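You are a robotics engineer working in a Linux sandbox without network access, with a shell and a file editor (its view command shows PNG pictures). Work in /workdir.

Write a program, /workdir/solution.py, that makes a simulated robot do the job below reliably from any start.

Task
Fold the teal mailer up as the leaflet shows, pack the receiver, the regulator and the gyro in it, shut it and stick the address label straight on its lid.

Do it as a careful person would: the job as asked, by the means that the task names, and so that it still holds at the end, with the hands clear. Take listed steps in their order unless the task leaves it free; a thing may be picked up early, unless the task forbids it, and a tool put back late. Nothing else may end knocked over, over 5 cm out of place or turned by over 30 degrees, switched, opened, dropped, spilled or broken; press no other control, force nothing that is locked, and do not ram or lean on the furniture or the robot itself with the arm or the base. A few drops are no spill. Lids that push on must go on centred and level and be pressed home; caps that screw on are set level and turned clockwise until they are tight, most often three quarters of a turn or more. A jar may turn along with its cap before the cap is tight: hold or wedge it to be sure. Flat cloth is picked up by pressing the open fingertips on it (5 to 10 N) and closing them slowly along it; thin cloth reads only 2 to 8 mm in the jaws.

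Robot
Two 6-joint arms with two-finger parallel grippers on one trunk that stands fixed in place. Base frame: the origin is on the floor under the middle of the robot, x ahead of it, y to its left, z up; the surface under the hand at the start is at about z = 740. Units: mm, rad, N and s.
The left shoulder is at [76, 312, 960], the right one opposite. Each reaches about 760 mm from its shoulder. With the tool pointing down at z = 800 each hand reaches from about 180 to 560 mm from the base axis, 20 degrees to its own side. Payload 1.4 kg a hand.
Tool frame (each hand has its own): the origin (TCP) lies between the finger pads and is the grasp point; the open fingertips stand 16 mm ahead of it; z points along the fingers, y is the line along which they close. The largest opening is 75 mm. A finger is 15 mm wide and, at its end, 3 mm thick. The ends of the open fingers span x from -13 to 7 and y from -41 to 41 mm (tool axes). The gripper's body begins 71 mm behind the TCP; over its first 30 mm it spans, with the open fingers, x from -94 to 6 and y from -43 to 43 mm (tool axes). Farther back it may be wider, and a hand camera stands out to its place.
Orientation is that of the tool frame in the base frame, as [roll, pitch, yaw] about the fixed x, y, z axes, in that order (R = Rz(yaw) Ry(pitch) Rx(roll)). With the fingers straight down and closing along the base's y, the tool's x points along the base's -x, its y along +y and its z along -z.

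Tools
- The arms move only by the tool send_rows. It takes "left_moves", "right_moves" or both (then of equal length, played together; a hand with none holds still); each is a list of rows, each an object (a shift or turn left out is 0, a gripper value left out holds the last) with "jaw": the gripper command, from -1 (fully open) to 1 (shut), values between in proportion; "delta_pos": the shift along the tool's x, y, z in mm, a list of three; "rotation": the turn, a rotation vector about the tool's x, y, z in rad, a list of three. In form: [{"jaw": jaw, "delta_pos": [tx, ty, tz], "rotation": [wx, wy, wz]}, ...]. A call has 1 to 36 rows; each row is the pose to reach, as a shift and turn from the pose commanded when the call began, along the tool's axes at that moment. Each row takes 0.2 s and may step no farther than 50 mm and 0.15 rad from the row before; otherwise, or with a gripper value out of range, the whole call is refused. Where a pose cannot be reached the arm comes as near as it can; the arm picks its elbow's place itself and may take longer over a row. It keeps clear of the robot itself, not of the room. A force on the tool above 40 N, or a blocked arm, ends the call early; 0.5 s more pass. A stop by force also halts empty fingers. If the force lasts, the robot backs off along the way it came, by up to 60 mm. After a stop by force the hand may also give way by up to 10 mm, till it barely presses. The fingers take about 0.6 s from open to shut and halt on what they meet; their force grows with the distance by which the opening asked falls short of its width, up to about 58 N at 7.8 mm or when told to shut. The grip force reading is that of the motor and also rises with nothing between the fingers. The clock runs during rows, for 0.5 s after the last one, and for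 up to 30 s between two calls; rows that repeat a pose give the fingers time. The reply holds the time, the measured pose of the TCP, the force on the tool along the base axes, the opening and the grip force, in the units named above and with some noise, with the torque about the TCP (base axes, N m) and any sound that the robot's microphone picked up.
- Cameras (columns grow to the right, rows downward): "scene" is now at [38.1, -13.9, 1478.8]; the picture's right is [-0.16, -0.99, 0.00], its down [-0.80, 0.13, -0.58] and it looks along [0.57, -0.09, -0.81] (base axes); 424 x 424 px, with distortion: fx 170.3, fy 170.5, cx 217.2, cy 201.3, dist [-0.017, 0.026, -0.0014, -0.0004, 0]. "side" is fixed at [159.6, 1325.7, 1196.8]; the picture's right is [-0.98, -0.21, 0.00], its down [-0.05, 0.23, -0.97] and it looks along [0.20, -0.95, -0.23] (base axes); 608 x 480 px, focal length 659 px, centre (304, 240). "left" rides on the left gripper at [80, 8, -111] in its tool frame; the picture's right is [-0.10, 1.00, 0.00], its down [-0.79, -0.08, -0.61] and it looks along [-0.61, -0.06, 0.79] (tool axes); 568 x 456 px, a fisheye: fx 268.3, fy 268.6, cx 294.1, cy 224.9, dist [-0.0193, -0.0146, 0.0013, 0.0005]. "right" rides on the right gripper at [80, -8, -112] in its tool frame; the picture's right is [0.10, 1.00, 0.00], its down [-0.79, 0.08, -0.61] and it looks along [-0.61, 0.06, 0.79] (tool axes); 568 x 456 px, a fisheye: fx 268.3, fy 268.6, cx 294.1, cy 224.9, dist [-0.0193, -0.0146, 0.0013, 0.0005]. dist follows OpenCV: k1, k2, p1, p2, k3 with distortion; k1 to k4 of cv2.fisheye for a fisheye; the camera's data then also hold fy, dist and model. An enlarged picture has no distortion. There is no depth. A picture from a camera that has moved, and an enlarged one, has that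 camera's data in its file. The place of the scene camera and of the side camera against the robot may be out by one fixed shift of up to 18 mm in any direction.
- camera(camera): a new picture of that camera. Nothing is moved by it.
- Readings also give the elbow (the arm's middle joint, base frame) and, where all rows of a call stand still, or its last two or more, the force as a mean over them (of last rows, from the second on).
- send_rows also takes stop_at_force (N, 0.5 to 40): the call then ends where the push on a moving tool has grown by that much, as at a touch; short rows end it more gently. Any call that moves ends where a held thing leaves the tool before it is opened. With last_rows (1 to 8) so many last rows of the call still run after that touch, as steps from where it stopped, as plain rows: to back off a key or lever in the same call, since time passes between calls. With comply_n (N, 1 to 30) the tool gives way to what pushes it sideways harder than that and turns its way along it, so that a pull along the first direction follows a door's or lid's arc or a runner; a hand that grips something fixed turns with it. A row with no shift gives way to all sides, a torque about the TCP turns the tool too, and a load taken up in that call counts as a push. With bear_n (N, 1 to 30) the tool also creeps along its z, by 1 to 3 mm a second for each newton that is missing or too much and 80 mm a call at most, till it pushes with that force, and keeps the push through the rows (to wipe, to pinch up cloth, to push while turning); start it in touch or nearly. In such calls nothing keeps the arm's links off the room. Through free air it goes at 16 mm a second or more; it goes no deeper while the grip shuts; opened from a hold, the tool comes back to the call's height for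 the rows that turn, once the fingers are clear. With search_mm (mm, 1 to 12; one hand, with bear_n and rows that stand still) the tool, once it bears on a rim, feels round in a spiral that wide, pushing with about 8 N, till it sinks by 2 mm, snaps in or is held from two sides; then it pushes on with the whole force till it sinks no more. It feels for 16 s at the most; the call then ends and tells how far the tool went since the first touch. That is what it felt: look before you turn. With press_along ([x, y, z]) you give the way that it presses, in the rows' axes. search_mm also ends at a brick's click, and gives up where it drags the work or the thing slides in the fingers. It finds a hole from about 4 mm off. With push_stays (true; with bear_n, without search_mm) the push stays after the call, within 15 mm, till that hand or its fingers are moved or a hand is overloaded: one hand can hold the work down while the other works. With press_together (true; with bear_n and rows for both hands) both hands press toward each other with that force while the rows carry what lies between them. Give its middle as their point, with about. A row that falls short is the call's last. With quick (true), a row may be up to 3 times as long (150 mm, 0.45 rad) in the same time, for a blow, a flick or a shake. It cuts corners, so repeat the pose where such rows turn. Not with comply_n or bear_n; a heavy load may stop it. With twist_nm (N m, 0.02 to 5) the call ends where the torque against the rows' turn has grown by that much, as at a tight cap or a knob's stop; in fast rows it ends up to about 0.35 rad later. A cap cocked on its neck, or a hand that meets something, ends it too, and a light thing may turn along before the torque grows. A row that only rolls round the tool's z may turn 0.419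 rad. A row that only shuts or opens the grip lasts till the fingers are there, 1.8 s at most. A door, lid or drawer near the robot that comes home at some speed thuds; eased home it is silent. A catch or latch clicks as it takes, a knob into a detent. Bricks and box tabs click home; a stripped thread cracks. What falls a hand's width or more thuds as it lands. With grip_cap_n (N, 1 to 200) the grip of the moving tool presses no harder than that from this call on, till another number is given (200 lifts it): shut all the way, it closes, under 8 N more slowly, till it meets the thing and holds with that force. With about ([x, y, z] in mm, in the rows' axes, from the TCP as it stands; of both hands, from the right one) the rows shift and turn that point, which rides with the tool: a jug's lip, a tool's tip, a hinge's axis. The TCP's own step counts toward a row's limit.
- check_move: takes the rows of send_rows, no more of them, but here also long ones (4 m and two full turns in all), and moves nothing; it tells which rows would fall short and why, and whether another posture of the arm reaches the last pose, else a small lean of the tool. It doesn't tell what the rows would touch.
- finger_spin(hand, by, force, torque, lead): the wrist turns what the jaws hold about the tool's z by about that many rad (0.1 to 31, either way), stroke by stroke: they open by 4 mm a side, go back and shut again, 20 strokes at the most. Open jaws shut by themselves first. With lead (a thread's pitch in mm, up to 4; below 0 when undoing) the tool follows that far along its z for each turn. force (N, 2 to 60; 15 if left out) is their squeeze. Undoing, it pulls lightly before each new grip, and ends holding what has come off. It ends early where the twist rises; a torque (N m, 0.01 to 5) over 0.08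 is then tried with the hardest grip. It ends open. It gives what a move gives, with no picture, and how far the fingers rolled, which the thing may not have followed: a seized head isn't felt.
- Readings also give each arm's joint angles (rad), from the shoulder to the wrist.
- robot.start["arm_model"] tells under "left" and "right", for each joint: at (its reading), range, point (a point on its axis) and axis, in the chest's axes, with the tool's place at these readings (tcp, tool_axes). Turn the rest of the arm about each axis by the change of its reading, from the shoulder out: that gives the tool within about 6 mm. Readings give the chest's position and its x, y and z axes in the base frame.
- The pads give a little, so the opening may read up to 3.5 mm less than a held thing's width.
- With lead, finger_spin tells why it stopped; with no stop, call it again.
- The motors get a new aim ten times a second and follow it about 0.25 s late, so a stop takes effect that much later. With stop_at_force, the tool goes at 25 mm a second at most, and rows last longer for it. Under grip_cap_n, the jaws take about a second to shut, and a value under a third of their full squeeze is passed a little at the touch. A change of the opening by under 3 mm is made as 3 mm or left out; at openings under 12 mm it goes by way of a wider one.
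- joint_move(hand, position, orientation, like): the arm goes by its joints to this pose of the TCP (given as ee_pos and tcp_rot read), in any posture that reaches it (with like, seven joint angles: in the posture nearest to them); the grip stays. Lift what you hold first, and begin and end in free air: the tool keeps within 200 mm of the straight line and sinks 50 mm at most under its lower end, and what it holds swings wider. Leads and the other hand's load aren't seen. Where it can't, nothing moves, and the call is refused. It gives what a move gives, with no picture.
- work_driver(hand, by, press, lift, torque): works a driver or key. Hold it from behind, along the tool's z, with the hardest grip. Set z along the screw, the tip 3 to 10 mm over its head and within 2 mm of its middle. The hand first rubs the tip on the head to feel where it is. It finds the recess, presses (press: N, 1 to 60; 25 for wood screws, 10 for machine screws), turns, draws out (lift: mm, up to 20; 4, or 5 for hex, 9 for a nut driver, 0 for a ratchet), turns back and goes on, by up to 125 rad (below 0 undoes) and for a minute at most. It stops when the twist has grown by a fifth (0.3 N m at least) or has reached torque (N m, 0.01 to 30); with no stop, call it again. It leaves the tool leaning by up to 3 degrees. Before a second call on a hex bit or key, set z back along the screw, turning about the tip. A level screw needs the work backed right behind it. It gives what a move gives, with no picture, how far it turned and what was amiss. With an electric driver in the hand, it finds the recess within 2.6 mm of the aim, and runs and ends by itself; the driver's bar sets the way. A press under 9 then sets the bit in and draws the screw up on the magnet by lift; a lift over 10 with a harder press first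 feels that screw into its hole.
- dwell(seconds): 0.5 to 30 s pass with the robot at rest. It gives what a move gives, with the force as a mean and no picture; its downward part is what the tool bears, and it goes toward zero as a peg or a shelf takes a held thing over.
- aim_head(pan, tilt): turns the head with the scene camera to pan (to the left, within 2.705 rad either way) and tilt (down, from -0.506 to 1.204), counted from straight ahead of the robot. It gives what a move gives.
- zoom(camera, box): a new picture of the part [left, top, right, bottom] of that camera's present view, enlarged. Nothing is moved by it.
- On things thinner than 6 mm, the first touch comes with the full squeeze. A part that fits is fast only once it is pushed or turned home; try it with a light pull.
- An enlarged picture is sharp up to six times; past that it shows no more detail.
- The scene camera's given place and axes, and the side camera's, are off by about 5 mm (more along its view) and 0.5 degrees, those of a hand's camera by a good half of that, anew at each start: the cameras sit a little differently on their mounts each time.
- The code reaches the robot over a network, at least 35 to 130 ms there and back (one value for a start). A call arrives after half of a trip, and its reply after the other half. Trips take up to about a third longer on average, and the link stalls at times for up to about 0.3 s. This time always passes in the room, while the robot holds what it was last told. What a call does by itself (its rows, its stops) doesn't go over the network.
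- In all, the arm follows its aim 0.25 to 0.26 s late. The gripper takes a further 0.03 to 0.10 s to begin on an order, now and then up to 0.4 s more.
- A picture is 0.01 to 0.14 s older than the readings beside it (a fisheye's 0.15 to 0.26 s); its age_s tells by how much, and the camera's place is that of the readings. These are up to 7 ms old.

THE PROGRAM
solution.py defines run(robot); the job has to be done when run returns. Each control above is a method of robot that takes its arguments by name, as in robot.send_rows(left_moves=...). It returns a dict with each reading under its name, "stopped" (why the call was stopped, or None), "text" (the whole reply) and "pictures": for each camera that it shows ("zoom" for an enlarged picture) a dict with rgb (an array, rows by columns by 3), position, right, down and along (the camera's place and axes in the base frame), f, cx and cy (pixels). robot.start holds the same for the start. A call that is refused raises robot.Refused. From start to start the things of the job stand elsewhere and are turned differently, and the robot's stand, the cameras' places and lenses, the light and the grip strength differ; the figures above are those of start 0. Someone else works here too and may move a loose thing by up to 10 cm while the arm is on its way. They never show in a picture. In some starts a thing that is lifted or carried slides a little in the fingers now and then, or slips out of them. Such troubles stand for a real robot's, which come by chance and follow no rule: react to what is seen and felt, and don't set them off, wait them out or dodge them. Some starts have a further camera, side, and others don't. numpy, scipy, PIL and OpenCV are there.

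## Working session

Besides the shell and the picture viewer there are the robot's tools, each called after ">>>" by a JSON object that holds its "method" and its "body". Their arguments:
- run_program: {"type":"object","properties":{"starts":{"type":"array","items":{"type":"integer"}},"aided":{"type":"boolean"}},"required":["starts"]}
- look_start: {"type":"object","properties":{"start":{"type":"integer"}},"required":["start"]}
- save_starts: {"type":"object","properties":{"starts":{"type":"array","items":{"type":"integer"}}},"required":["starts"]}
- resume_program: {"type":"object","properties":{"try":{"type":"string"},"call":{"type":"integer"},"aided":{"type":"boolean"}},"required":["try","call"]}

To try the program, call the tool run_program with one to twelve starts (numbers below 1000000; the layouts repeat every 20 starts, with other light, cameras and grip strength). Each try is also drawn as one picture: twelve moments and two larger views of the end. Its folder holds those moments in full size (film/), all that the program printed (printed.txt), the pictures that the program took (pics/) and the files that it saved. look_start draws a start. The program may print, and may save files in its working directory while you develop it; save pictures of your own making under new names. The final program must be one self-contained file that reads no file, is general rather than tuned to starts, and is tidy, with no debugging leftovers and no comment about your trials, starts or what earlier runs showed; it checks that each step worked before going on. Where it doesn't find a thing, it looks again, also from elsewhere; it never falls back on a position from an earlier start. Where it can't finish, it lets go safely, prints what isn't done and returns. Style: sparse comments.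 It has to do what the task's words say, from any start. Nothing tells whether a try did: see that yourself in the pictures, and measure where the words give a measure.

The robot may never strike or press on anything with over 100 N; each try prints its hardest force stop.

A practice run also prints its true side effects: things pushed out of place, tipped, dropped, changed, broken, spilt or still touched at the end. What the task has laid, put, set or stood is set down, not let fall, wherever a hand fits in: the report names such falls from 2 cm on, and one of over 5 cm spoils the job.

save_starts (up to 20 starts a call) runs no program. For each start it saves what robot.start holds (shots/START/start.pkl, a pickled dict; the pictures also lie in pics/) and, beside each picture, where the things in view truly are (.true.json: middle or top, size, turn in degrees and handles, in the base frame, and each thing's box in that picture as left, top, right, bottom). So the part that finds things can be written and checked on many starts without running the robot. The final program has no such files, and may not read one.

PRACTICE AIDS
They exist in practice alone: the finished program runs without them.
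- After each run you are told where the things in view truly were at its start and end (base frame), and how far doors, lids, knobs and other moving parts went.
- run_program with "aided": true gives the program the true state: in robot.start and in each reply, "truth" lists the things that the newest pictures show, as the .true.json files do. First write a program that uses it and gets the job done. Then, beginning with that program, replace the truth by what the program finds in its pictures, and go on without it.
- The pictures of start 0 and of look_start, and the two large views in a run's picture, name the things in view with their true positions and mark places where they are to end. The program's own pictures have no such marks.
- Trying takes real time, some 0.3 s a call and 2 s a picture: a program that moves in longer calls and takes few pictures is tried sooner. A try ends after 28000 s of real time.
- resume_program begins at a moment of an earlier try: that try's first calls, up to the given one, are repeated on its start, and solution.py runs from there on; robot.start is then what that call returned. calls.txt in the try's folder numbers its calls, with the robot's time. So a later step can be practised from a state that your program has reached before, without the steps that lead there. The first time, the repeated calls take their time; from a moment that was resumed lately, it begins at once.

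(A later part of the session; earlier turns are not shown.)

```bash
cd /workdir; cat dev/core.py
```

```text
from itertools import product

import numpy as np
import cv2
from scipy.ndimage import map_coordinates
from scipy.optimize import least_squares
from scipy.spatial import cKDTree
from scipy.spatial.transform import Rotation

HANDS = ('right', 'left')
SIGN = {'right': 1, 'left': -1}
TABLE = 740.0
TIP = np.array([0.0, 0.0, 16.0])


def V(*v):
    return np.array(v, float)


def unit(v):
    v = np.asarray(v, float)
    return v / np.linalg.norm(v, axis=-1, keepdims=True)


def rx(a):
    c, s = np.cos(a), np.sin(a)
    return np.array([[1, 0, 0], [0, c, -s], [0, s, c]])


def ry(a):
    c, s = np.cos(a), np.sin(a)
    return np.array([[c, 0, s], [0, 1, 0], [-s, 0, c]])


def rz(a):
    c, s = np.cos(a), np.sin(a)
    return np.array([[c, -s, 0], [s, c, 0], [0, 0, 1]])


def turn(w):
    return cv2.Rodrigues(np.array(w, float))[0]


def turn_of(R):
    return Rotation.from_matrix(R).as_rotvec()


def ori(z, x):
    """The tool's axes, from where its fingers point and the side its camera is on."""
    z = unit(z)
    x = unit(np.asarray(x, float) - z * np.dot(x, z))
    return np.stack([x, np.cross(z, x), z], 1)


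def cosd(a):
    return np.cos(np.radians(a))


def sind(a):
    return np.sin(np.radians(a))


# ---------------------------------------------------------------- arms

class Arm:
    """Kinematics of one arm, and the map between its readings and its true pose."""
    UPPER, FORE, BEND, WRIST, FLANGE = 264.0, 252.4, 0.24, 74.0, V(44, 0, 166.3)
    LOW = V(-2.583, -1.535, 0.30, -1.535, 0.035, -2.059)
    HIGH = V(3.019, 2.059, 3.054, 1.535, 3.106, 2.059)
    FRICTION = np.radians([0.2, 0.7, 0.42, 0.28, 0.42, 0.38])
    STIFF = V(80, 80, 80, 11, 11, 11) * 1000
    BODY = V((-84, -33, -73), (-84, 33, -73), (-4, -33, -73), (-4, 33, -73), (-44, 0, -125), (87, 0, -120))
    RADII = V(17, 17, 17, 17, 30, 29, 45, 40, 36)
    # joint offsets, base shift, base tilt, camera shift, camera turn
    SPREAD = np.r_[[0.04] * 6, [4.0] * 3, [0.006] * 3, [3.0] * 3, [0.004] * 3]
    USUAL = np.zeros(18)

    def __init__(self, hand):
        self.hand, self.sign = hand, SIGN[hand]
        self.root = V(60, -300 * self.sign, 960)
        self.cal = self.USUAL
        self.slack = np.zeros(6)
        self.trim = np.zeros(6)
        self.push = np.zeros(3)
        self.sent = self.goal = self.drive = self.q = None

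    def fk(self, q, links=False):
        R = rz(self.sign * q[0])
        shoulder = self.root + R[:, 0] * 20
        elbow = shoulder + R @ V(np.sin(q[1]), 0, np.cos(q[1])) * self.UPPER
        a = q[1] + q[2] - self.BEND
        wrist = elbow + R @ V(np.sin(a), 0, np.cos(a)) * self.FORE
        R = R @ ry(q[1] + q[2] + q[3])
        hub, motor = wrist + R[:, 2] * self.WRIST, R[:, 0]
        R = R @ rx(self.sign * (q[4] - np.pi / 2)) @ rz(self.sign * q[5])
        p = hub + R @ self.FLANGE
        return (p, R, shoulder, elbow, wrist, hub, motor) if links else (p, R)

    def ik(self, p, R):
        """Joint angles for a pose, and how far they stay from their ends (rad)."""
        w = p - R @ self.FLANGE - self.root
        yaw = np.arctan2(w[1], w[0])
        Q = rz(-yaw) @ R
        pitch = np.arctan2(Q[0, 2], Q[2, 2]) % (2 * np.pi)
        Q = ry(-pitch) @ Q
        swing = np.arctan2(-Q[1, 2], Q[2, 2])
        Q = rx(-swing) @ Q
        u = np.hypot(w[0], w[1]) - 20 - self.WRIST * np.sin(pitch)
        v = w[2] - self.WRIST * np.cos(pitch)
        c = (u * u + v * v - self.UPPER ** 2 - self.FORE ** 2) / (2 * self.UPPER * self.FORE)
        e = np.arccos(np.clip(c, -1, 1))
        lift = np.arctan2(u, v) - np.arctan2(self.FORE * np.sin(e), self.UPPER + self.FORE * np.cos(e))
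        q = V(self.sign * yaw, lift, e + self.BEND, pitch - lift - e - self.BEND,
              np.pi / 2 + self.sign * swing, self.sign * np.arctan2(Q[1, 0], Q[0, 0]))
        return q, min((q - self.LOW).min(), (self.HIGH - q).min()) - max(c - 1, 0) * 2

    def give(self, q, force, moment=(0, 0, 0), at=TIP):
        """How far the joints yield to a load on the tool."""
        p, R, shoulder, elbow, wrist, hub, motor = self.fk(q, True)
        across = rz(self.sign * q[0])[:, 1]
        axes = np.array([V(0, 0, self.sign), across, across, across, motor * self.sign, R[:, 2] * self.sign])
        levers = np.cross(axes, p + R @ at - np.array([self.root, shoulder, elbow, wrist, hub, hub]))
        return (levers @ force + axes @ moment) / self.STIFF

    def ease(self, tip, R):
        """How comfortable a pose is: the least of the joints' margins (degrees), the spare reach and the room to the trunk and the other shoulder (mm)."""
        q, margin = self.solve(tip - R @ TIP, R)
        p, R, shoulder, _, wrist, hub, motor = self.fk(q, True)
        balls = np.vstack([p + self.BODY @ R.T, wrist, hub, hub - 75 * motor])
        room = np.linalg.norm(np.maximum(np.abs(balls - (0, 0, 830)) - (160, 450, 30), 0), axis=1) - self.RADII
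        room = np.minimum(room, np.linalg.norm((balls - self.root * (1, -1, 1))[:, :2], axis=1) - self.RADII - 50)
        return min(room.min() + 8, np.degrees(margin), 0.7 * (self.UPPER + self.FORE - np.linalg.norm(wrist - shoulder)))

    def true(self, q, cal=None):
        cal = self.cal if cal is None else cal
        p, R = self.fk(q + cal[:6])
        B = turn(cal[9:12])
        return self.root + cal[6:9] + B @ (p - self.root), B @ R

    def eye(self, q, cal=None):
        """The pose that the tool seems to have, to go by its camera."""
        cal = self.cal if cal is None else cal
        p, R = self.true(q, cal)
        return p + R @ cal[12:15], R @ turn(cal[15:])

    def solve(self, p, R):
        """The readings at which the tool truly has this pose."""
        B = turn(self.cal[9:12])
        q, _ = self.ik(self.root + B.T @ (p - self.root - self.cal[6:9]), B.T @ R)
        q = q - self.cal[:6]
        return q, min((q - self.LOW).min(), (self.HIGH - q).min())


def project(cam, P):
    d = (np.asarray(P, float) - cam['p']) @ cam['R']
    x, y, z = d[..., 0], d[..., 1], d[..., 2]
    k = cam['dist']
    if cam['fisheye']:
        r = np.hypot(x, y) + 1e-9
        t = np.arctan2(r, z)
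        s = np.minimum(t, 1.5) ** 2
        t = t * (1 + s * (k[0] + s * (k[1] + s * (k[2] + s * k[3]))))
        x, y = x * t / r, y * t / r
    else:
        z = np.maximum(z, 1e-3)
        x, y = x / z, y / z
        if k is not None:
            s = np.minimum(x * x + y * y, 4)
            g = 1 + s * (k[0] + s * (k[1] + s * k[4]))
            x, y = (x * g + 2 * k[2] * x * y + k[3] * (s + 2 * x * x),
                    y * g + k[2] * (s + 2 * y * y) + 2 * k[3] * x * y)
    return np.stack([cam['cx'] + cam['f'] * x, cam['cy'] + cam['fy'] * y], -1)


def camera_of(pic):
    R = Rotation.from_matrix(np.stack([pic['right'], pic['down'], pic['along']], 1)).as_matrix()
    return dict(rgb=np.asarray(pic['rgb']), p=V(*pic['position']), R=R, f=pic['f'], fy=pic.get('fy', pic['f']),
                cx=pic['cx'], cy=pic['cy'], dist=pic.get('dist'), fisheye=pic.get('model') == 'fisheye')


class Motion:
    """Moves both hands along paths of true poses."""

    def __init__(self, robot):
        self.robot, self.clicks = robot, 0
        self.arm = {h: Arm(h) for h in HANDS}
        self.note(robot.start)
        for h in HANDS:
            self.resync(h)

    def note(self, reply):
        if 'left_ee_pos' in reply:
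            self.reply = reply
            self.clicks += sum(line.count('click') for line in reply['text'].splitlines() if line.startswith('heard'))
            for h, arm in self.arm.items():
                arm.read = (V(*reply[h + '_ee_pos']), Rotation.from_euler('xyz', reply[h + '_tcp_rot']).as_matrix())
                arm.q = arm.ik(*arm.read)[0]
        return reply

    def call(self, name, **args):
        return self.note(getattr(self.robot, name)(**args))

    def resync(self, h):
        arm = self.arm[h]
        arm.sent, arm.goal, arm.drive = arm.read, arm.q, arm.q
        arm.slack, arm.trim, arm.push = np.zeros(6), np.zeros(6), np.zeros(3)

    def recover(self, h):
        """After a row fell short, tells the commanded pose from the load on the motors."""
        arm = self.arm[h]
        arm.goal = arm.q
        arm.drive = arm.q - arm.give(arm.q, self.reply[h + '_force'], 1000 * V(*self.reply[h + '_moment']), 0 * TIP)
        arm.sent, arm.push = arm.fk(arm.drive), -V(*self.reply[h + '_force'])

    def pose(self, h):
        """True pose of the fingertips."""
        p, R = self.arm[h].true(self.arm[h].q)
        return p + R @ TIP, R

    def aim(self, h):
        p, R = self.arm[h].true(self.arm[h].goal)
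        return p + R @ TIP, R

    def width(self, h):
        return self.reply[h + '_gripper_width']

    def move(self, paths, speed=200.0, rate=0.6, **extra):
        """paths: for each hand a list of (fingertip place, axes, jaw, force); None keeps a value."""
        at = {h: (*self.aim(h), self.arm[h].push) for h in paths}
        steps = {h: [] for h in paths}
        for k in range(max(len(w) for w in paths.values())):
            legs, n = {}, 1
            for h, way in paths.items():
                p, R, jaw, F = (*way[min(k, len(way) - 1)], *[None] * 4)[:4]
                p, R, F = (old if new is None else np.asarray(new, float) for old, new in zip(at[h], (p, R, F)))
                spin = turn_of(at[h][1].T @ R)
                legs[h] = (p, R, F, spin, jaw)
                n = max(n, np.linalg.norm(p - at[h][0]) / (0.2 * speed), np.linalg.norm(spin) / (0.2 * rate),
                        np.linalg.norm(F - at[h][2]) / 2)
            n = int(np.ceil(n - 1e-6))
            for h, (p, R, F, spin, jaw) in legs.items():
                p0, R0, F0 = at[h]
                for t in np.arange(1, n + 1) / n:
                    Q = R0 @ turn(spin * t)
                    q, _ = self.arm[h].solve(p0 + (p - p0) * t - Q @ TIP, Q)
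                    steps[h].append((q, jaw, F0 + (F - F0) * t))
                at[h] = (p, R, F)
        return self.play(steps, **extra)

    def route(self, h, p, R, n):
        """Joint angles on the way to a pose, raised where the fingertips would sink under the straight line."""
        arm, way = self.arm[h], []
        for q, z in zip(np.linspace(arm.goal, arm.solve(p - R @ TIP, R)[0], n + 1), np.linspace(self.aim(h)[0][2], p[2], n + 1)):
            u, Q = arm.true(q)
            dip = z - (u + Q @ TIP)[2] - 5
            way.append(arm.solve(u + V(0, 0, dip), Q)[0] if dip > 0 else q)
        return way

    def travel(self, goals):
        """Goes by the joints, through free air, to these poses (fingertip place, axes, jaw)."""
        n = 1
        for h, (p, R, _) in goals.items():
            way = [self.arm[h].fk(q) for q in self.route(h, p, R, 20)]
            for (p0, R0), (p1, R1) in zip(way, way[1:]):
                n = max(n, 20 * np.linalg.norm(p1 - p0) / 40, 20 * np.linalg.norm(turn_of(R0.T @ R1)) / 0.11)
        n = int(np.ceil(n)) + 1
        return self.play({h: [(q, jaw, np.zeros(3)) for q in self.route(h, p, R, n)[1:]] for h, (p, R, jaw) in goals.items()})

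    def settle(self, *hands):
        """Takes up the sag of arms that stand in free air."""
        for h in hands:
            arm = self.arm[h]
            arm.trim = np.clip(arm.trim + 0.7 * (arm.goal - arm.q), -0.02, 0.02)

    def drives(self, h, seq):
        """Joint commands that make up for friction and give the force asked at the fingertips."""
        arm = self.arm[h]
        out = [(arm.ik(*arm.sent)[0], None)]
        for q, jaw, force in seq:
            drive = q + arm.give(q, force)
            arm.slack = np.clip(arm.slack + (drive - arm.drive) / 0.004, -1, 1)
            arm.goal, arm.drive, arm.push = q, drive, force
            out.append((np.clip(drive + arm.slack * arm.FRICTION + arm.trim, arm.LOW + 0.003, arm.HIGH - 0.003), jaw))
        return out

    def play(self, steps, **extra):
        drives = {h: self.drives(h, seq) for h, seq in steps.items()}
        poses = {h: [] for h in steps}
        for k in range(1, len(next(iter(drives.values())))):
            ends = [(self.arm[h].fk(d[k - 1][0]), self.arm[h].fk(d[k][0])) for h, d in drives.items()]
            n = 1 + int(max(max(np.linalg.norm(b[0] - a[0]) / 46, np.linalg.norm(turn_of(a[1].T @ b[1])) / 0.14) for a, b in ends))
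            for h, d in drives.items():
                poses[h] += [(*self.arm[h].fk(q), d[k][1]) for q in np.linspace(d[k - 1][0], d[k][0], n + 1)[1:]]
        for first in range(0, len(next(iter(poses.values()))), 36):
            args = {}
            for h, seq in poses.items():
                p0, R0 = self.arm[h].sent
                args[h + '_moves'] = [{'delta_pos': (R0.T @ (p - p0)).tolist(), 'rotation': turn_of(R0.T @ R).tolist(),
                                       **({} if jaw is None else {'jaw': float(jaw)})} for p, R, jaw in seq[first:first + 36]]
                self.arm[h].sent = seq[first:first + 36][-1][:2]
            reply = self.call('send_rows', **args, **extra)
            if reply['stopped']:
                for h in HANDS:
                    self.resync(h)
                return False
            if 'hand out of reach' in reply['text']:
                for h in steps:
                    self.recover(h)
                return False
        return True
```

```bash
cd /workdir; cat dev/eyes.py dev/poses.py dev/box.py dev/devlib.py
```

```text
class Stuck(Exception):
    pass


def need(done, trouble):
    if not done:
        raise Stuck(trouble)


VIEWS = [((140, -30, 190), (0, 0.6, -125)), ((140, 100, 190), (-1.6, 0.2, -160)), ((140, 40, 150), (-1.6, 0.6, -90)),
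         ((80, 40, 150), (-1.6, 0.6, 15)), ((80, 100, 120), (-1, -0.15, 15)), ((140, 100, 45), (0, 0.2, -55)),
         ((140, -30, 45), (0, -0.15, -55)), ((110, 30, 45), (-0.3, 0.55, -90))]


class Eyes(Motion):
    """Keeps track of the mailer (O, M, angles) and moves the hands in its frame."""

    def __init__(self, robot):
        super().__init__(robot)
        self.O, self.M, self.angles = V(400, 0, TABLE), SQUARE, {}
        self.head, self.scene, self.mount = np.zeros(6), None, {}
        for h, arm in self.arm.items():
            cam, (p, R) = camera_of(robot.start['pictures'][h]), arm.read
            self.mount[h] = R.T @ (cam['p'] - p), R.T @ cam['R']

    def hands(self, s):
        return HANDS[::s]

    def world(self, s, point):
        p, R, jaw, F = (*point, None, None, None)[:4]
        M = self.M * V(s, 1, 1)
        return (None if p is None else self.O + M @ V(*p), None if R is None else M @ R * V(1, s, 1), jaw,
                None if F is None else M @ V(*F))

    def go(self, s, work=None, hold=None, speed=180.0, rate=0.65, **extra):
        paths = {h: [self.world(s, w) for w in (way if isinstance(way, list) else [way])]
                 for h, way in zip(self.hands(s), (work, hold)) if way is not None}
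        return self.unhindered(self.move(paths, speed, rate, **extra))

    def fly(self, s, work=None, hold=None):
        return self.unhindered(self.travel({h: self.world(s, w)[:3] for h, w in zip(self.hands(s), (work, hold)) if w is not None}))

    def unhindered(self, done):
        stop = self.reply['stopped']
        need(not stop or 'left the tool' in stop, 'a hand ran into something')
        return done

    def pair(self, spot, p, R):
        """Both hands go to mirrored poses about a spot on the table."""
        self.travel({h: (spot + SQUARE @ (V(s, 1, 1) * p), SQUARE * V(s, 1, 1) @ R * V(1, s, 1), SHUT) for h, s in SIGN.items()})

    def park(self):
        self.pair(V(400, 0, TABLE), (400, -170, 210), lean(0, 0, -125))

    def tip(self, s, k=0):
        """Where the working (k = 0) or the holding hand's fingertips are meant to be."""
        return V(s, 1, 1) * (self.M.T @ (self.aim(self.hands(s)[k])[0] - self.O))

    def felt(self, s, k=0):
        """Where they are."""
        return V(s, 1, 1) * (self.M.T @ (self.pose(self.hands(s)[k])[0] - self.O))

    def pinches(self, s, k=0):
        return 1.2 < self.width(self.hands(s)[k]) < 8

    def wait(self, seconds):
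        self.call('dwell', seconds=seconds)

    def hand_view(self, h):
        cam = camera_of(self.call('camera', camera=h)['pictures'][h])
        p, R = self.arm[h].eye(self.arm[h].q)
        return sort_colours({**cam, 'p': p + R @ self.mount[h][0], 'R': R @ self.mount[h][1]})

    def scene_view(self, centre=None, half=None):
        """The head's whole picture, or an enlarged one of the place around a point."""
        if centre is None:
            cam = camera_of(self.call('camera', camera='scene')['pictures']['scene'])
            self.scene = {**cam, 'rgb': None, 'size': cam['rgb'].shape[1::-1]}
        else:
            half = min(half * self.scene['f'] / np.linalg.norm(centre - self.scene['p']), min(self.scene['size']) / 2 - 1)
            u = np.clip(project(self.scene, centre), half, V(*self.scene['size']) - half)
            cam = camera_of(self.call('zoom', camera='scene', box=[*(u - half).tolist(), *(u + half).tolist()])['pictures']['zoom'])
        return sort_colours({**cam, 'p': cam['p'] + self.head[:3], 'R': turn(self.head[3:]) @ cam['R']})

    def fit_flat(self, cam):
        O, M = self.O, self.M
        x, _, agree, share = fit(cam, 'teal', lambda x: mailer(O + V(*x[:2], 0), rz(x[2]) @ M, {}), (15, 15, 0.1), 14)
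        return (O + V(*x[:2], 0), rz(x[2]) @ M) if agree > 100 and share > 0.8 else None

    def find_blank(self):
        cam = self.scene_view()
        self.O, self.M = V(380, 0, TABLE), SQUARE
        shift, spin, _ = search(cam, 'teal', mailer(self.O, self.M, {}), self.O, 280, range(-180, 180, 4), 5)
        self.O, self.M = self.O + shift, rz(spin) @ self.M
        cam = self.scene_view(self.O + 80 * self.M[:, 1], 330)
        found = self.fit_flat(cam)
        if found:
            self.O, self.M = found
            return cam

    def gauge(self, h, first):
        """Where a hand stands against the flat blank, by its camera, and how sure that is."""
        cam, arm, blank = self.hand_view(h), self.arm[h], mailer(self.O, self.M, {})
        p, R = arm.eye(arm.q)
        x, doubt, agree, share = fit(cam, 'teal', lambda x: [p + x[:3] + (P - p) @ turn(x[3:]).T for P in blank],
                                     [12] * 3 + [0.06] * 3, 36 if first else 24)
        if not (agree > 100 and share > 0.8): print(h, x[:3], np.degrees(x[3:]), agree, round(share, 2), np.sqrt(np.diag(doubt))[:3])  #D
        if agree > 100 and share > 0.8:
            back = self.M.T @ turn(-x[3:])
            weight = np.linalg.cholesky(np.linalg.inv(doubt + np.diag([0.7 ** 2] * 3 + [0.003 ** 2] * 3))).T
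            return h, arm.q, self.M.T @ (p - self.O) - back @ x[:3], back @ R, weight

    def adjust(self, views, O, M):
        """Fits both arms' errors and the blank's place to all that the hands saw. Gives the worst misfit."""
        spread = np.r_[Arm.SPREAD, Arm.SPREAD, 15, 15, 0.03]
        cals = lambda x: dict(zip(HANDS, x[:36].reshape(2, 18) + Arm.USUAL))

        def misfit(x):
            out, cal, origin, axes = [x / spread], cals(x), O + V(*x[36:38], 0), rz(x[38]) @ M
            for h, q, p, R, weight in views:
                at_p, at_R = self.arm[h].eye(q, cal[h])
                out.append(weight @ np.r_[origin + axes @ p - at_p, turn_of(axes @ R @ at_R.T)])
            return np.concatenate(out)
        best = least_squares(misfit, np.zeros(39), x_scale=spread, max_nfev=5)
        for h, cal in cals(best.x).items():
            self.arm[h].cal = cal
        self.O, self.M = O + V(*best.x[36:38], 0), rz(best.x[38]) @ M
        return np.abs(best.fun[39:]).max()

    def calibrate(self):
        """Learns the true places of both hands and of the head's camera from the flat blank."""
        self.head = np.zeros(6)
        self.park()
        overview = self.find_blank()
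        if not overview:
            return False
        O, M, views = self.O, self.M, []
        spot = V(np.clip(O[0] + 50, 340, 420), np.clip(O[1], -45, 45), TABLE)
        for k, (p, R) in enumerate(VIEWS):
            self.pair(spot, p, lean(*R))
            self.wait(0.5)
            views += filter(None, [self.gauge(h, k < 2) for h in HANDS])
            worst = self.adjust(views, O, M)
        if worst > 5 or min(sum(v[0] == h for v in views) for h in HANDS) < len(VIEWS) - 2:
            return False
        blank, eye = mailer(self.O, self.M, {}), overview['p']
        x, _, agree, share = fit(overview, 'teal', lambda x: [eye + (P - eye - x[:3]) @ turn(x[3:]) for P in blank], [10] * 3 + [0.01] * 3, 26)
        self.head = x
        print('head', x[:3], np.degrees(x[3:]), agree, share, 'worst', worst)  #D
        return agree > 100 and share > 0.8

    def locate(self, *creases):
        """Finds the mailer anew, with the angles of these creases, and tells how far it had moved."""
        def model(x):
            return mailer(O + V(*x[:2], 0), rz(x[2]) @ M, {**self.angles, **angles(x)})

        def angles(x):
            return {name: self.angles.get(name, 0) + a for name, a in zip(creases, x[3:])}
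        best = 0
        for look in ('near', 'wide', *HANDS):
            O, M = self.O, self.M
            if look == 'wide':
                shift, spin, _ = search(self.scene_view(O, 420), 'teal', mailer(O, M, self.angles), O, 130, range(-45, 46, 3), 4)
                O, M = O + shift, rz(spin) @ M
            cam = self.hand_view(look) if look in HANDS else self.scene_view(O + M @ V(0, 70, 30), 290)
            x, _, agree, share = fit(cam, 'teal', model, (10, 10, 0.06, *[10] * len(creases)), 18)
            print('  locate', look, x[:2], np.degrees(x[2]).round(1), {k: round(a) for k, a in angles(x).items()}, agree, round(share, 2))  #D
            if agree > 50 and share > best:
                best, found = share, (O + V(*x[:2], 0), rz(x[2]) @ M, {**self.angles, **angles(x)})
            if best > 0.75:
                break
        need(best > 0.64, 'the mailer is not in sight')
        moved = np.linalg.norm(found[0] - self.O) + 200 * np.linalg.norm(turn_of(found[1] @ self.M.T))
        self.O, self.M, self.angles = found
        return moved

    def survey(self):
        """Notes which parts of the table other things take up."""
        cam = self.scene_view(V(400, 0, TABLE), 540)
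        self.edge = min(P[..., 0].min() for P in mailer(self.O, self.M, {}))
        grid = np.stack(np.meshgrid(np.arange(self.edge + 10, 800, 5), np.arange(-520, 520, 5), TABLE), -1)[:, :, 0]
        taken = ~among(sample(cam['kinds'], project(cam, grid)), 'table', 'teal')
        self.taken = grid[cv2.morphologyEx(np.uint8(taken), cv2.MORPH_OPEN, np.ones((3, 3), np.uint8)) > 0]

    def make_room(self):
        """Notes the free table's bounds to the right and left, and where the mailer can be folded and shut."""
        x, y, _ = self.taken.T
        beside, ahead = y[np.abs(x - 400) < 80], x[(np.abs(y - self.O[1]) < 90) & (x > self.O[0])]
        self.right, self.left = beside[beside < self.O[1] - 80].max(initial=-480), beside[beside > self.O[1] + 80].min(initial=480)
        self.depth = np.clip(ahead.min(initial=800) - 215, 370, 400)
        self.berth = V(370, max(0, self.right + 300))
        print('corridor', self.right, self.left, self.depth)  #D

    def ease(self, s, work=(), hold=()):
        return [self.arm[h].ease(*self.world(s, w)[:2]) for h, way in zip(self.hands(s), (work, hold)) for w in way]

# ---------------------------------------------------------------- the job
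# Steps are written for the right hand at work and the left one holding; s = -1 mirrors them.

SHUT, OPEN = 1.0, -1.0
UP = V(0, 0, 1)
FREE = (0, 0, 0)
BACK = 88
TAG = {1: '+', -1: '-'}
WALLS = {s: {name + tag: 90 for name in ('front ear', 'back ear', 'outer', 'top', 'inner')} for s, tag in TAG.items()}
# colour, size and place along the mailer
PARTS = {'receiver': ('green', (56, 34, 16), 0), 'regulator': ('blue', (52, 32, 18), -48), 'gyro': ('yellow', (42, 30, 16), 48)}
LABEL, LABEL_Z, ON_LID = block(85, 70, 0.2), TABLE + 75, V(0, -3, 65)
UPRIGHT = range(-140, -39, 5)
SAG = {1: 2 * UP, -1: 9 * UP}  # how much lower than it reads a hand hangs at the feeder
PEEL = V((-1, 0, 7), (-3, -1, 14), (-6, -2, 24), (-10, -4, 38), (-10, -15, 60))


def finger_edges():
    back = np.arange(0, 72, 2.0)
    slope, thick = np.interp(back, (0, 48, 59, 69), (-6, -48, -60, -94)), np.interp(back, (0, 28, 76), (3, 7, 25))
    return np.vstack([np.stack([x + 0 * back, y, -back], 1) for x in (slope, 6.5) for y in (thick, 0 * back)])


FINGER = finger_edges()


def jaw_for(width):
    return 1 - width / 37.5


def at(p=None, R=None, jaw=None, F=None):
    return p, R, jaw, F


def lean(x, y, heading):
    """Fingers down and leaning toward x and y, the camera on the side given in degrees."""
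    return ori((x, y, -1), (cosd(heading), sind(heading), 0))


SQUARE = rz(-np.pi / 2)
PRY, PIN, HOLD, DRAG = lean(-0.09, 0.2, -90), lean(0.45, 0.35, -142), lean(0.35, 0, 188), lean(-0.6, 0.25, -15)
ASIDE = V(230, -40, 170), lean(-0.3, 0.2, -60)
BESIDE = V(195, -5, 100), lean(-1.6, 0.3, -105)
ASTRIDE, DAB = lean(-0.05, 0.58, -90), lean(0.6, -0.1, 180)
PINCH = V(-56, -58.3, 38), lean(0.75, 0.05, 180)


def mirrored(point):
    p, R, jaw, F = point
    flip = V(-1, 1, 1)
    return (None if p is None else flip * p, None if R is None else flip[:, None] * R * V(1, -1, 1), jaw, None if F is None else flip * F)


def corner(R, way):
    """From the middle of the shut fingertips to their corner that lies farthest this way."""
    return R @ (np.tanh(8 * (R.T @ V(*way))) * V(6.5, 3, 0))


def blend(x, keys, values):
    return V(*[np.interp(x, keys, column) for column in np.transpose(values)])


def behind(panel, point, angles, R, force=0.0):
    """The shut fingers just touching a panel's outer face, their tips at this point of it."""
    Q, t = fold(angles)[panel]
    P = np.vstack([FINGER, FINGER * V(1, -1, 1)]) @ R.T @ Q + V(*point, 0)
    outline = np.array(PANELS[panel][3], np.float32)
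    depth = max(z for x, y, z in P if cv2.pointPolygonTest(outline, (x, y), True) > -1)
    return at(Q @ V(*point, -depth) + t, R, SHUT, force * Q[:, 2])


def on_label(heading, dip, twist, lift=0):
    """The hand that pinches the label's near corner, in the label's frame. At lift = 1 only the far corner is down."""
    A, B = rx(-np.radians(dip)), ry(-np.radians(twist))
    sheet = ry(-np.radians(twist + 8) * lift) @ (V(52.5, 0, 0) + rx(-np.radians(dip + 2) * lift) @ V(0, -45, 0))
    tip = V(-42.5, 35, 0) + sheet + B @ (V(21, 0, 0) + A @ V(0, -12, 0))
    return tip, B @ A @ rz(np.radians(heading)) @ ori((0, 1, 0), (-1, 0, 0))


def to_label(heading, dip, twist):
    """The fingertips' way to that pinch: beside the label, astride it, and shut; and the hand's axes."""
    tip, R = on_label(heading, dip, twist)
    low = V(*tip[:2], 1.5)
    return low - 32 * unit(R[:, 2] * V(1, 1, 0)), low, tip, R


# ---------------------------------------------------------------- the mailer
# Its frame: the middle of the base on the table, x along it to the right, y toward the lid.

CARD = 3.0
FRONT, SIDE, EAR, LID, TUCK, WING, TOP, INNER = 56.5, 93.2, 90.0, 119.1, 228.4, 83.0, 156.3, 163.05


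def both(half):
    return half + [(-x, y) for x, y in half[::-1]]


def make_panels():
    """For each panel: its parent, a point of its crease, the way it extends, its flat outline."""
    ear = [(90, 60), (138.6, 60), (142.2, 63.5), (142.2, 101.5), (117.4, 115.4), (90, 117.5)]
    wing = [(83, 121.5), (95, 125), (108, 132), (121, 145.3), (135.4, 167.8), (135.4, 203), (83, 221.7)]
    panels = {
        'base': (None, (0, 0), (0, 1), both([(SIDE, -FRONT), (SIDE, FRONT)])),
        'front': ('base', (0, -FRONT), (0, -1), both([(4, -109), (10, -114), (11, -119.3), (90, -119.3), (90, -FRONT)])),
        'back': ('base', (0, FRONT), (0, 1), both([(90, FRONT), (90, LID)])),
        'lid': ('back', (0, LID), (0, 1), both([(82.7, LID), (82.7, TUCK)])),
        'tuck': ('lid', (0, TUCK), (0, 1), both([(77, TUCK), (77, 266), (74.5, 275), (67, 282.5), (58, 285)]))}
    for s, tag in ((1, '+'), (-1, '-')):
        for name, parent, at, outline in (
                ('front ear', 'front', EAR, [(x, -y) for x, y in ear[::-1]]), ('back ear', 'back', EAR, ear),
                ('wing', 'lid', WING, wing),
                ('outer', 'base', SIDE, [(SIDE, -56.8), (TOP, -56.8), (TOP, 56.8), (SIDE, 56.8)]),
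                ('top', 'outer' + tag, TOP, [(TOP, -53.3), (INNER, -53.3), (INNER, 53.3), (TOP, 53.3)]),
                ('inner', 'top' + tag, INNER, [(INNER, -53.3), (224, -50.7), (224, 50.7), (INNER, 53.3)])):
            panels[name + tag] = (parent, (s * at, 0), (s, 0), [(s * x, y) for x, y in outline[::s]])
    return panels


PANELS = make_panels()


def fold(angles):
    """For each panel the turn and shift that take its flat points to their places."""
    frames = {}
    for name, (parent, at, way, _) in PANELS.items():
        R, t = frames.get(parent, (np.eye(3), np.zeros(3)))
        Q = turn(V(way[1], -way[0], 0) * np.radians(angles.get(name, 0)))
        c = V(*at, CARD / 2)
        frames[name] = (R @ Q, t + R @ (c - Q @ c))
    return frames


def folded(panel, point, angles):
    R, t = fold(angles)[panel]
    return R @ V(*point) + t


import pickle, base64
np.set_printoptions(precision=1, suppress=True, linewidth=200)
SHORT = {'front wall':'F','back wall':'B','lid':'L','right outer wall':'Ro','right wall top':'Rt','right inner wall':'Ri','left outer wall':'Lo','left wall top':'Lt','left inner wall':'Li','right front ear':'Rfe','left front ear':'Lfe','right back ear':'Rbe','left back ear':'Lbe','right lid wing':'Rw','left lid wing':'Lw','tuck flap':'T'}
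class Base(Eyes):
    def __init__(s, robot):
        s.log = []; s.T = {}; s.n = 0
        (Motion if STATE else Eyes).__init__(s, robot)
        if STATE:
            st = pickle.loads(base64.b64decode(STATE))
            for h in HANDS: s.arm[h].__dict__.update(st['arm'][h])
            s.__dict__.update(st['vars'])
    def mark(s):
        pickle.dump(dict(arm={h: s.arm[h].__dict__ for h in HANDS}, vars={k: v for k, v in s.__dict__.items() if k not in ('log', 'robot', 'arm', 'reply')}), open(f'state{s.n}.pkl', 'wb')); print('MARK', s.n)
    def note(s, r):
        for t in r.get('truth', []): s.T[t['name'].replace('teal mailer ', '')] = t
        return super().note(r)
    def call(s, name, **k):
        r = super().call(name, **k); s.n += 1; s.log.append((name, k, r))
        e = ' | '.join(l for l in r['text'].split('\n') if not l.startswith(('left_', 'right_', 'clock', 'chest', 'head', 'left joints allow', 'right joints allow', 'stops so far')))
        if e and name not in ('zoom', 'camera'): print(f'[{s.n}]  !', e[:250])
        return r
    def frame(s):
        m = s.T['teal mailer']; s.O = V(m['centre'][0], m['centre'][1], 740); s.M = rz(np.radians(m['yaw']))
    def st(s, sd, tag='', both=False, only=False):
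        tr = {t['name'].replace('teal mailer ', ''): t for t in s.reply.get('truth', [])}
        m = tr.get('teal mailer'); S = V(sd,1,1); I = lambda v: ','.join(f'{x:.0f}' for x in np.round(v)+0.)
        mm = '' if m is None else f"box {I(s.M.T@(V(*m['centre'])-s.O))} {m['yaw']-np.degrees(np.arctan2(s.M[1,0], s.M[0,0])):.0f}" + (f" t{m['tilt']}" if m['tilt'] else '')
        o = ''
        for h in HANDS[::sd][:1+both-only]:
            o += f" {h[0]} {I(S*(s.M.T@(s.pose(h)[0]-s.O)))} d {I(S*(s.M.T@(s.aim(h)[0]-s.pose(h)[0])))} F {I(S*(s.M.T@V(*s.reply[h+'_force'])))}" + (f" w{s.width(h):.0f}" if s.width(h) > 1 else '')
        print(f'[{s.n}]', tag, o, mm, ' '.join(f"{SHORT.get(n, n)}={t['now']:.0f}" for n, t in tr.items() if 'now' in t and abs(t['now']) > 1.5))
    def lk(s, cam, P, half): return s.scene_view(s.O+s.M@V(*P), half)
    def see(s, sd, tag): s.lk('scene', (0, 70, 30), 290); s.st(sd, tag)
    def lab(s, sd, tag):
        s.lk('scene', (0, 0, 70), 110); t = s.T['address label']; m = s.T['teal mailer']; s.st(sd, tag, True)
        print('   label', rz(-np.radians(m['yaw']))@(V(*t['centre'])-m['centre']), t['yaw']-m['yaw'], t['tilt'], t['foot_top_z'])
    def cam(s, c): return s.call('camera', camera=c)
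    def save(s): s.mark(); pickle.dump(s.log, open('log.pkl', 'wb'))
```

```bash
cd /workdir; cat dev/sight.py; cat dev/d4.py dev/d5.py; cat o; cat mont
```

```text
# ---------------------------------------------------------------- sight
# A solid is a list of prisms, each two matching rings of points. Tints are log(R/G), log(B/G).

TINTS = {'table': (0.19, -0.33), 'grey': (0, 0), 'teal': (-0.62, 0), 'green': (-0.48, -0.45),
         'blue': (-0.26, 0.38), 'yellow': (0.17, -1.2), 'white': (9, 9)}
INKS = {'teal': (-1, 0.6, 0.4), 'green': (-0.5, 1, -0.5), 'blue': (-0.7, -0.3, 1), 'yellow': (0.5, 0.5, -1), 'white': (0, 0, 0.6)}
KIND = {name: k for k, name in enumerate(TINTS)}
BEHIND = {'teal': ('table',), 'white': ('table', 'teal', 'grey')}


def sort_colours(cam, pale=None):
    """Gives each pixel one of the kinds, with the table as the measure of cast and brightness. One kind may be pale from glare."""
    cam['soft'] = cv2.GaussianBlur(cam['rgb'].astype(np.float32), (0, 0), 0.7)
    level = np.log(cam['soft'] + 4)
    tint = level[..., ::2] - level[..., 1:2]
    wood = (np.linalg.norm(tint - TINTS['table'], axis=-1) < 0.16) & (level[..., 1] > 4)
    light = np.median(level[wood][:, 1]) if wood.sum() > 500 else 5.0
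    if wood.sum() > 500:
        tint = tint - np.median(tint[wood], 0) + TINTS['table']
    kinds = np.argmin([np.min([((tint - V(*t) * k) ** 2).sum(-1) for k in (1, 0.55)[:1 + (name == pale)]], 0) for name, t in TINTS.items()], 0)
    kinds[level[..., 1] < light - 1.9] = KIND['grey']
    kinds[(kinds == KIND['grey']) & (level[..., 1] > light - 0.3)] = KIND['white']
    cam['kinds'] = kinds
    return cam


def among(kinds, *names):
    return np.isin(kinds, [KIND[name] for name in names])


def sample(image, u, order=0, outside=-1):
    return map_coordinates(image, [u[..., 1] - 0.5, u[..., 0] - 0.5], order=order, cval=outside)


def prism(outline, height, step=5):
    corners = np.array(outline, float)
    ring = [a + (b - a) * t for a, b in zip(corners, np.roll(corners, -1, 0))
            for n in [max(int(np.linalg.norm(b - a) / step), 1)] for t in np.r_[0.001, np.arange(0.5, n) / n, 0.999]]
    return np.array([np.c_[ring, [z] * len(ring)] for z in (0, height)])


def block(length, width, height):
    return prism(V((-1, -1), (1, -1), (1, 1), (-1, 1)) * (length / 2, width / 2), height, 3)


def paint(shape, rings):
    mask = np.zeros(shape, np.uint8)
    for ring in rings:
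        cv2.fillPoly(mask, [np.round((np.clip(ring, -2000, 3000) - 0.5) * 16).astype(np.int32)], 1, shift=4)
    return mask


def silhouette(cam, solid):
    """The solid's points on its outline in a picture: their numbers, pixels and outward normals."""
    pixels = [project(cam, p) for p in solid]
    mask = paint(cam['kinds'].shape, [ring for p in pixels for ring in p])
    found, first = [], 0
    for u in pixels:
        along = np.roll(u[0], -1, 0) - np.roll(u[0], 1, 0)
        n = along[:, ::-1] * (1, -1) / (np.linalg.norm(along, axis=1, keepdims=True) + 1e-9)
        n *= np.sign((n * np.linalg.norm(along, axis=1, keepdims=True) * u[0]).sum())
        k = np.arange(len(n))
        ring = (u * n).sum(-1).argmax(0)
        found.append((first + ring * len(n) + k, u[ring, k], n))
        first += 2 * len(n)
    k, u, n = (np.concatenate(c) for c in zip(*found))
    free = (sample(mask, u + 1.6 * n, 0, 1) == 0) & (sample(mask, u + 4 * n, 0, 1) == 0)
    return k[free], u[free], n[free]


def fit(cam, colour, model, spread, reach):
    """Moves model(x) till its outline lies on the edges of that colour, seeking them within reach (pixels).
    Gives x, its covariance, the number of points that agree and their share among those in sight."""
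    spread = np.array(spread, float)
    ink = cam['soft'] @ np.float32(INKS[colour])
    classes, behind = cam['kinds'].copy(), BEHIND.get(colour, ('table', 'white', 'teal', 'grey'))
    if colour == 'teal':  # the card's shaded faces look green, and its cut edges like the table
        classes[cv2.morphologyEx(np.uint8(among(classes, 'teal', 'green')), cv2.MORPH_CLOSE, np.ones((7, 7), np.uint8)) > 0] = KIND['teal']
    points = lambda x: np.vstack([p.reshape(-1, 3) for p in model(x)])
    x = np.zeros(len(spread))
    for r in np.maximum(reach * V(1, 1, 0.8, 0.6, 0.4, 0.25, 0.15, 0.1, 0), 2.5):
        k, u, n = silhouette(cam, model(x))
        s = np.arange(-r - 3, r + 3.01, 0.5)
        line = u[:, None] + s[:, None] * n[:, None]
        kinds, shade = sample(classes, line), sample(ink, line, 1)
        fall = (shade[:, 4:-8] - shade[:, 8:-4]) * among(kinds[:, :-12], colour) * among(kinds[:, 12:], *behind)
        fall = fall * (1 - 0.4 * np.abs(s[6:-6]) / r)
        gap, seen = s[6:-6][fall.argmax(1)], fall.max(1, initial=0) > 4
        J = np.stack([((project(cam, points(x + e)[k]) - u) * n).sum(1) * 100 for e in np.diag(spread / 100)], 1)
        step = np.zeros(len(x))
        for _ in range(6):
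            weight = seen / ((r / 3) ** 2 + (gap - J @ step) ** 2)
            A = J.T @ (J * weight[:, None]) + np.eye(len(x))
            step = np.linalg.solve(A, J.T @ (weight * gap) - x / spread)
        x = x + step * spread
    agree = (seen & (np.abs(gap - J @ step) < 1.6)).sum()
    clash = (among(kinds[:, 0], 'table') | among(kinds[:, -1], colour)).sum()
    return x, np.linalg.inv(A) * np.outer(spread, spread), agree, agree / (agree + clash + 1e-9)


def search(cam, colour, solid, centre, reach, turns, grain=3.0):
    """The shift and turn about a point that lay a solid best over that colour, within reach (mm)."""
    def shadow(P):
        d = P - cam['p']
        return (cam['p'] + d * (centre[2] - cam['p'][2]) / np.minimum(d[..., 2:], -1) - centre)[..., :2] / grain
    half = int(max(np.linalg.norm(shadow(p), axis=-1).max() for p in solid) + 6)
    wide = half + int(reach / grain)
    grid = np.stack(np.meshgrid(*[np.arange(-wide, wide) + 0.5] * 2, 0), -1)[:, :, 0] * grain + centre
    kinds = sample(cam['kinds'], project(cam, grid))
    votes = np.float32(among(kinds, colour)) - among(kinds, *BEHIND.get(colour, ('table', 'white', 'teal')))
    best = (-np.inf,)
    for a in np.radians(turns):
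        mask = paint((2 * half, 2 * half), [half + ring for p in solid for ring in shadow(centre + (p - centre) @ rz(a).T)])
        rim = cv2.dilate(mask, np.ones((9, 9), np.uint8)) - mask
        _, score, _, where = cv2.minMaxLoc(cv2.matchTemplate(votes, mask - np.float32(rim), cv2.TM_CCORR))
        best = max(best, (score / (mask.sum() + rim.sum()), *((V(*where) + half - wide) * grain), a))
    return V(*best[1:3], 0), best[3], best[0]


CARDS = {name: prism(panel[3], CARD) for name, panel in PANELS.items()}


def mailer(O, M, angles):
    return [CARDS[name] @ (M @ R).T + (O + M @ t) for name, (R, t) in fold(angles).items()]


from dry import *
import io,contextlib
for n in map(int,sys.argv[1].split(',')):
    b=Job(n); b.verbose=False; b.slack=.6; print('==',n,LAY[n],end=' ')
    for k in range(int(max(sys.argv[2]))+1):
        with contextlib.redirect_stdout(io.StringIO()) as f: b.stage(k)
        o=b.sumup()+''.join(l for l in f.getvalue().replace('np.float64','').split('\n') if l.startswith(('label','start')))
        if o and str(k) in sys.argv[2]: print('  ',k,o)
    print('   time',round(b.time))
from dry import *
import io,contextlib
n=int(sys.argv[1]); b=Job(n); b.verbose=False
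for k in range(int(max(sys.argv[2]))+1):
    b.verbose=str(k) in sys.argv[2]
    if b.verbose: b.stage(k)
    else:
        with contextlib.redirect_stdout(io.StringIO()): b.stage(k)
#!/bin/bash
cat /workdir/runs/$(printf %03d $1)_start${2:-*}/out.txt | sed -E 's/ (Lfe|Rfe|Lbe|Rbe|Lo|Ro)=(89|90)//g; s/ [LR][ti]=(8[5-9]|9[0-5])//g; s/ [LR]w=9[6-9]//g; s/ [FB]=(8[89]|9[01])//g; s/np.float64//g' | cut -c1-${W:-170}
#!/usr/bin/env python3
import sys,glob
from PIL import Image, ImageDraw
# mont run cols size n1 n2 ...   (numbers of pics, or all)
run=sorted(glob.glob(f'/workdir/runs/{int(sys.argv[1]):03d}_*'))[0] if sys.argv[1].isdigit() else sys.argv[1]
cols=int(sys.argv[2]); W=int(sys.argv[3]); fs=[]
for a in sys.argv[4:] or ['all']:
    if a=='all': fs+=[f for f in sorted(glob.glob(run+'/pics/*.png')) if '/000_' not in f]
    elif '-' in a and a.replace('-','').isdigit():
        lo,hi=map(int,a.split('-'))
        for n in range(lo,hi+1): fs+=sorted(glob.glob(run+f'/pics/{n:03d}_*.png'))
    elif a.isdigit(): fs+=sorted(glob.glob(run+f'/pics/{int(a):03d}_*.png'))
    else: fs+=sorted(glob.glob(run+'/'+a))
ims=[Image.open(f).convert('RGB') for f in fs]
ims=[m.resize((W,int(m.size[1]*W/m.size[0])),Image.LANCZOS) for m in ims]
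H=max(m.size[1] for m in ims); rows=(len(ims)+cols-1)//cols
o=Image.new('RGB',(W*min(cols,len(ims)),H*rows))
for i,(m,f) in enumerate(zip(ims,fs)):
    ImageDraw.Draw(m).text((3,3),f.split('/')[-1][:-4],fill=(255,0,0)); o.paste(m,((i%cols)*W,(i//cols)*H))
o.save('/workdir/pics/a.png'); print(o.size,len(ims))
```

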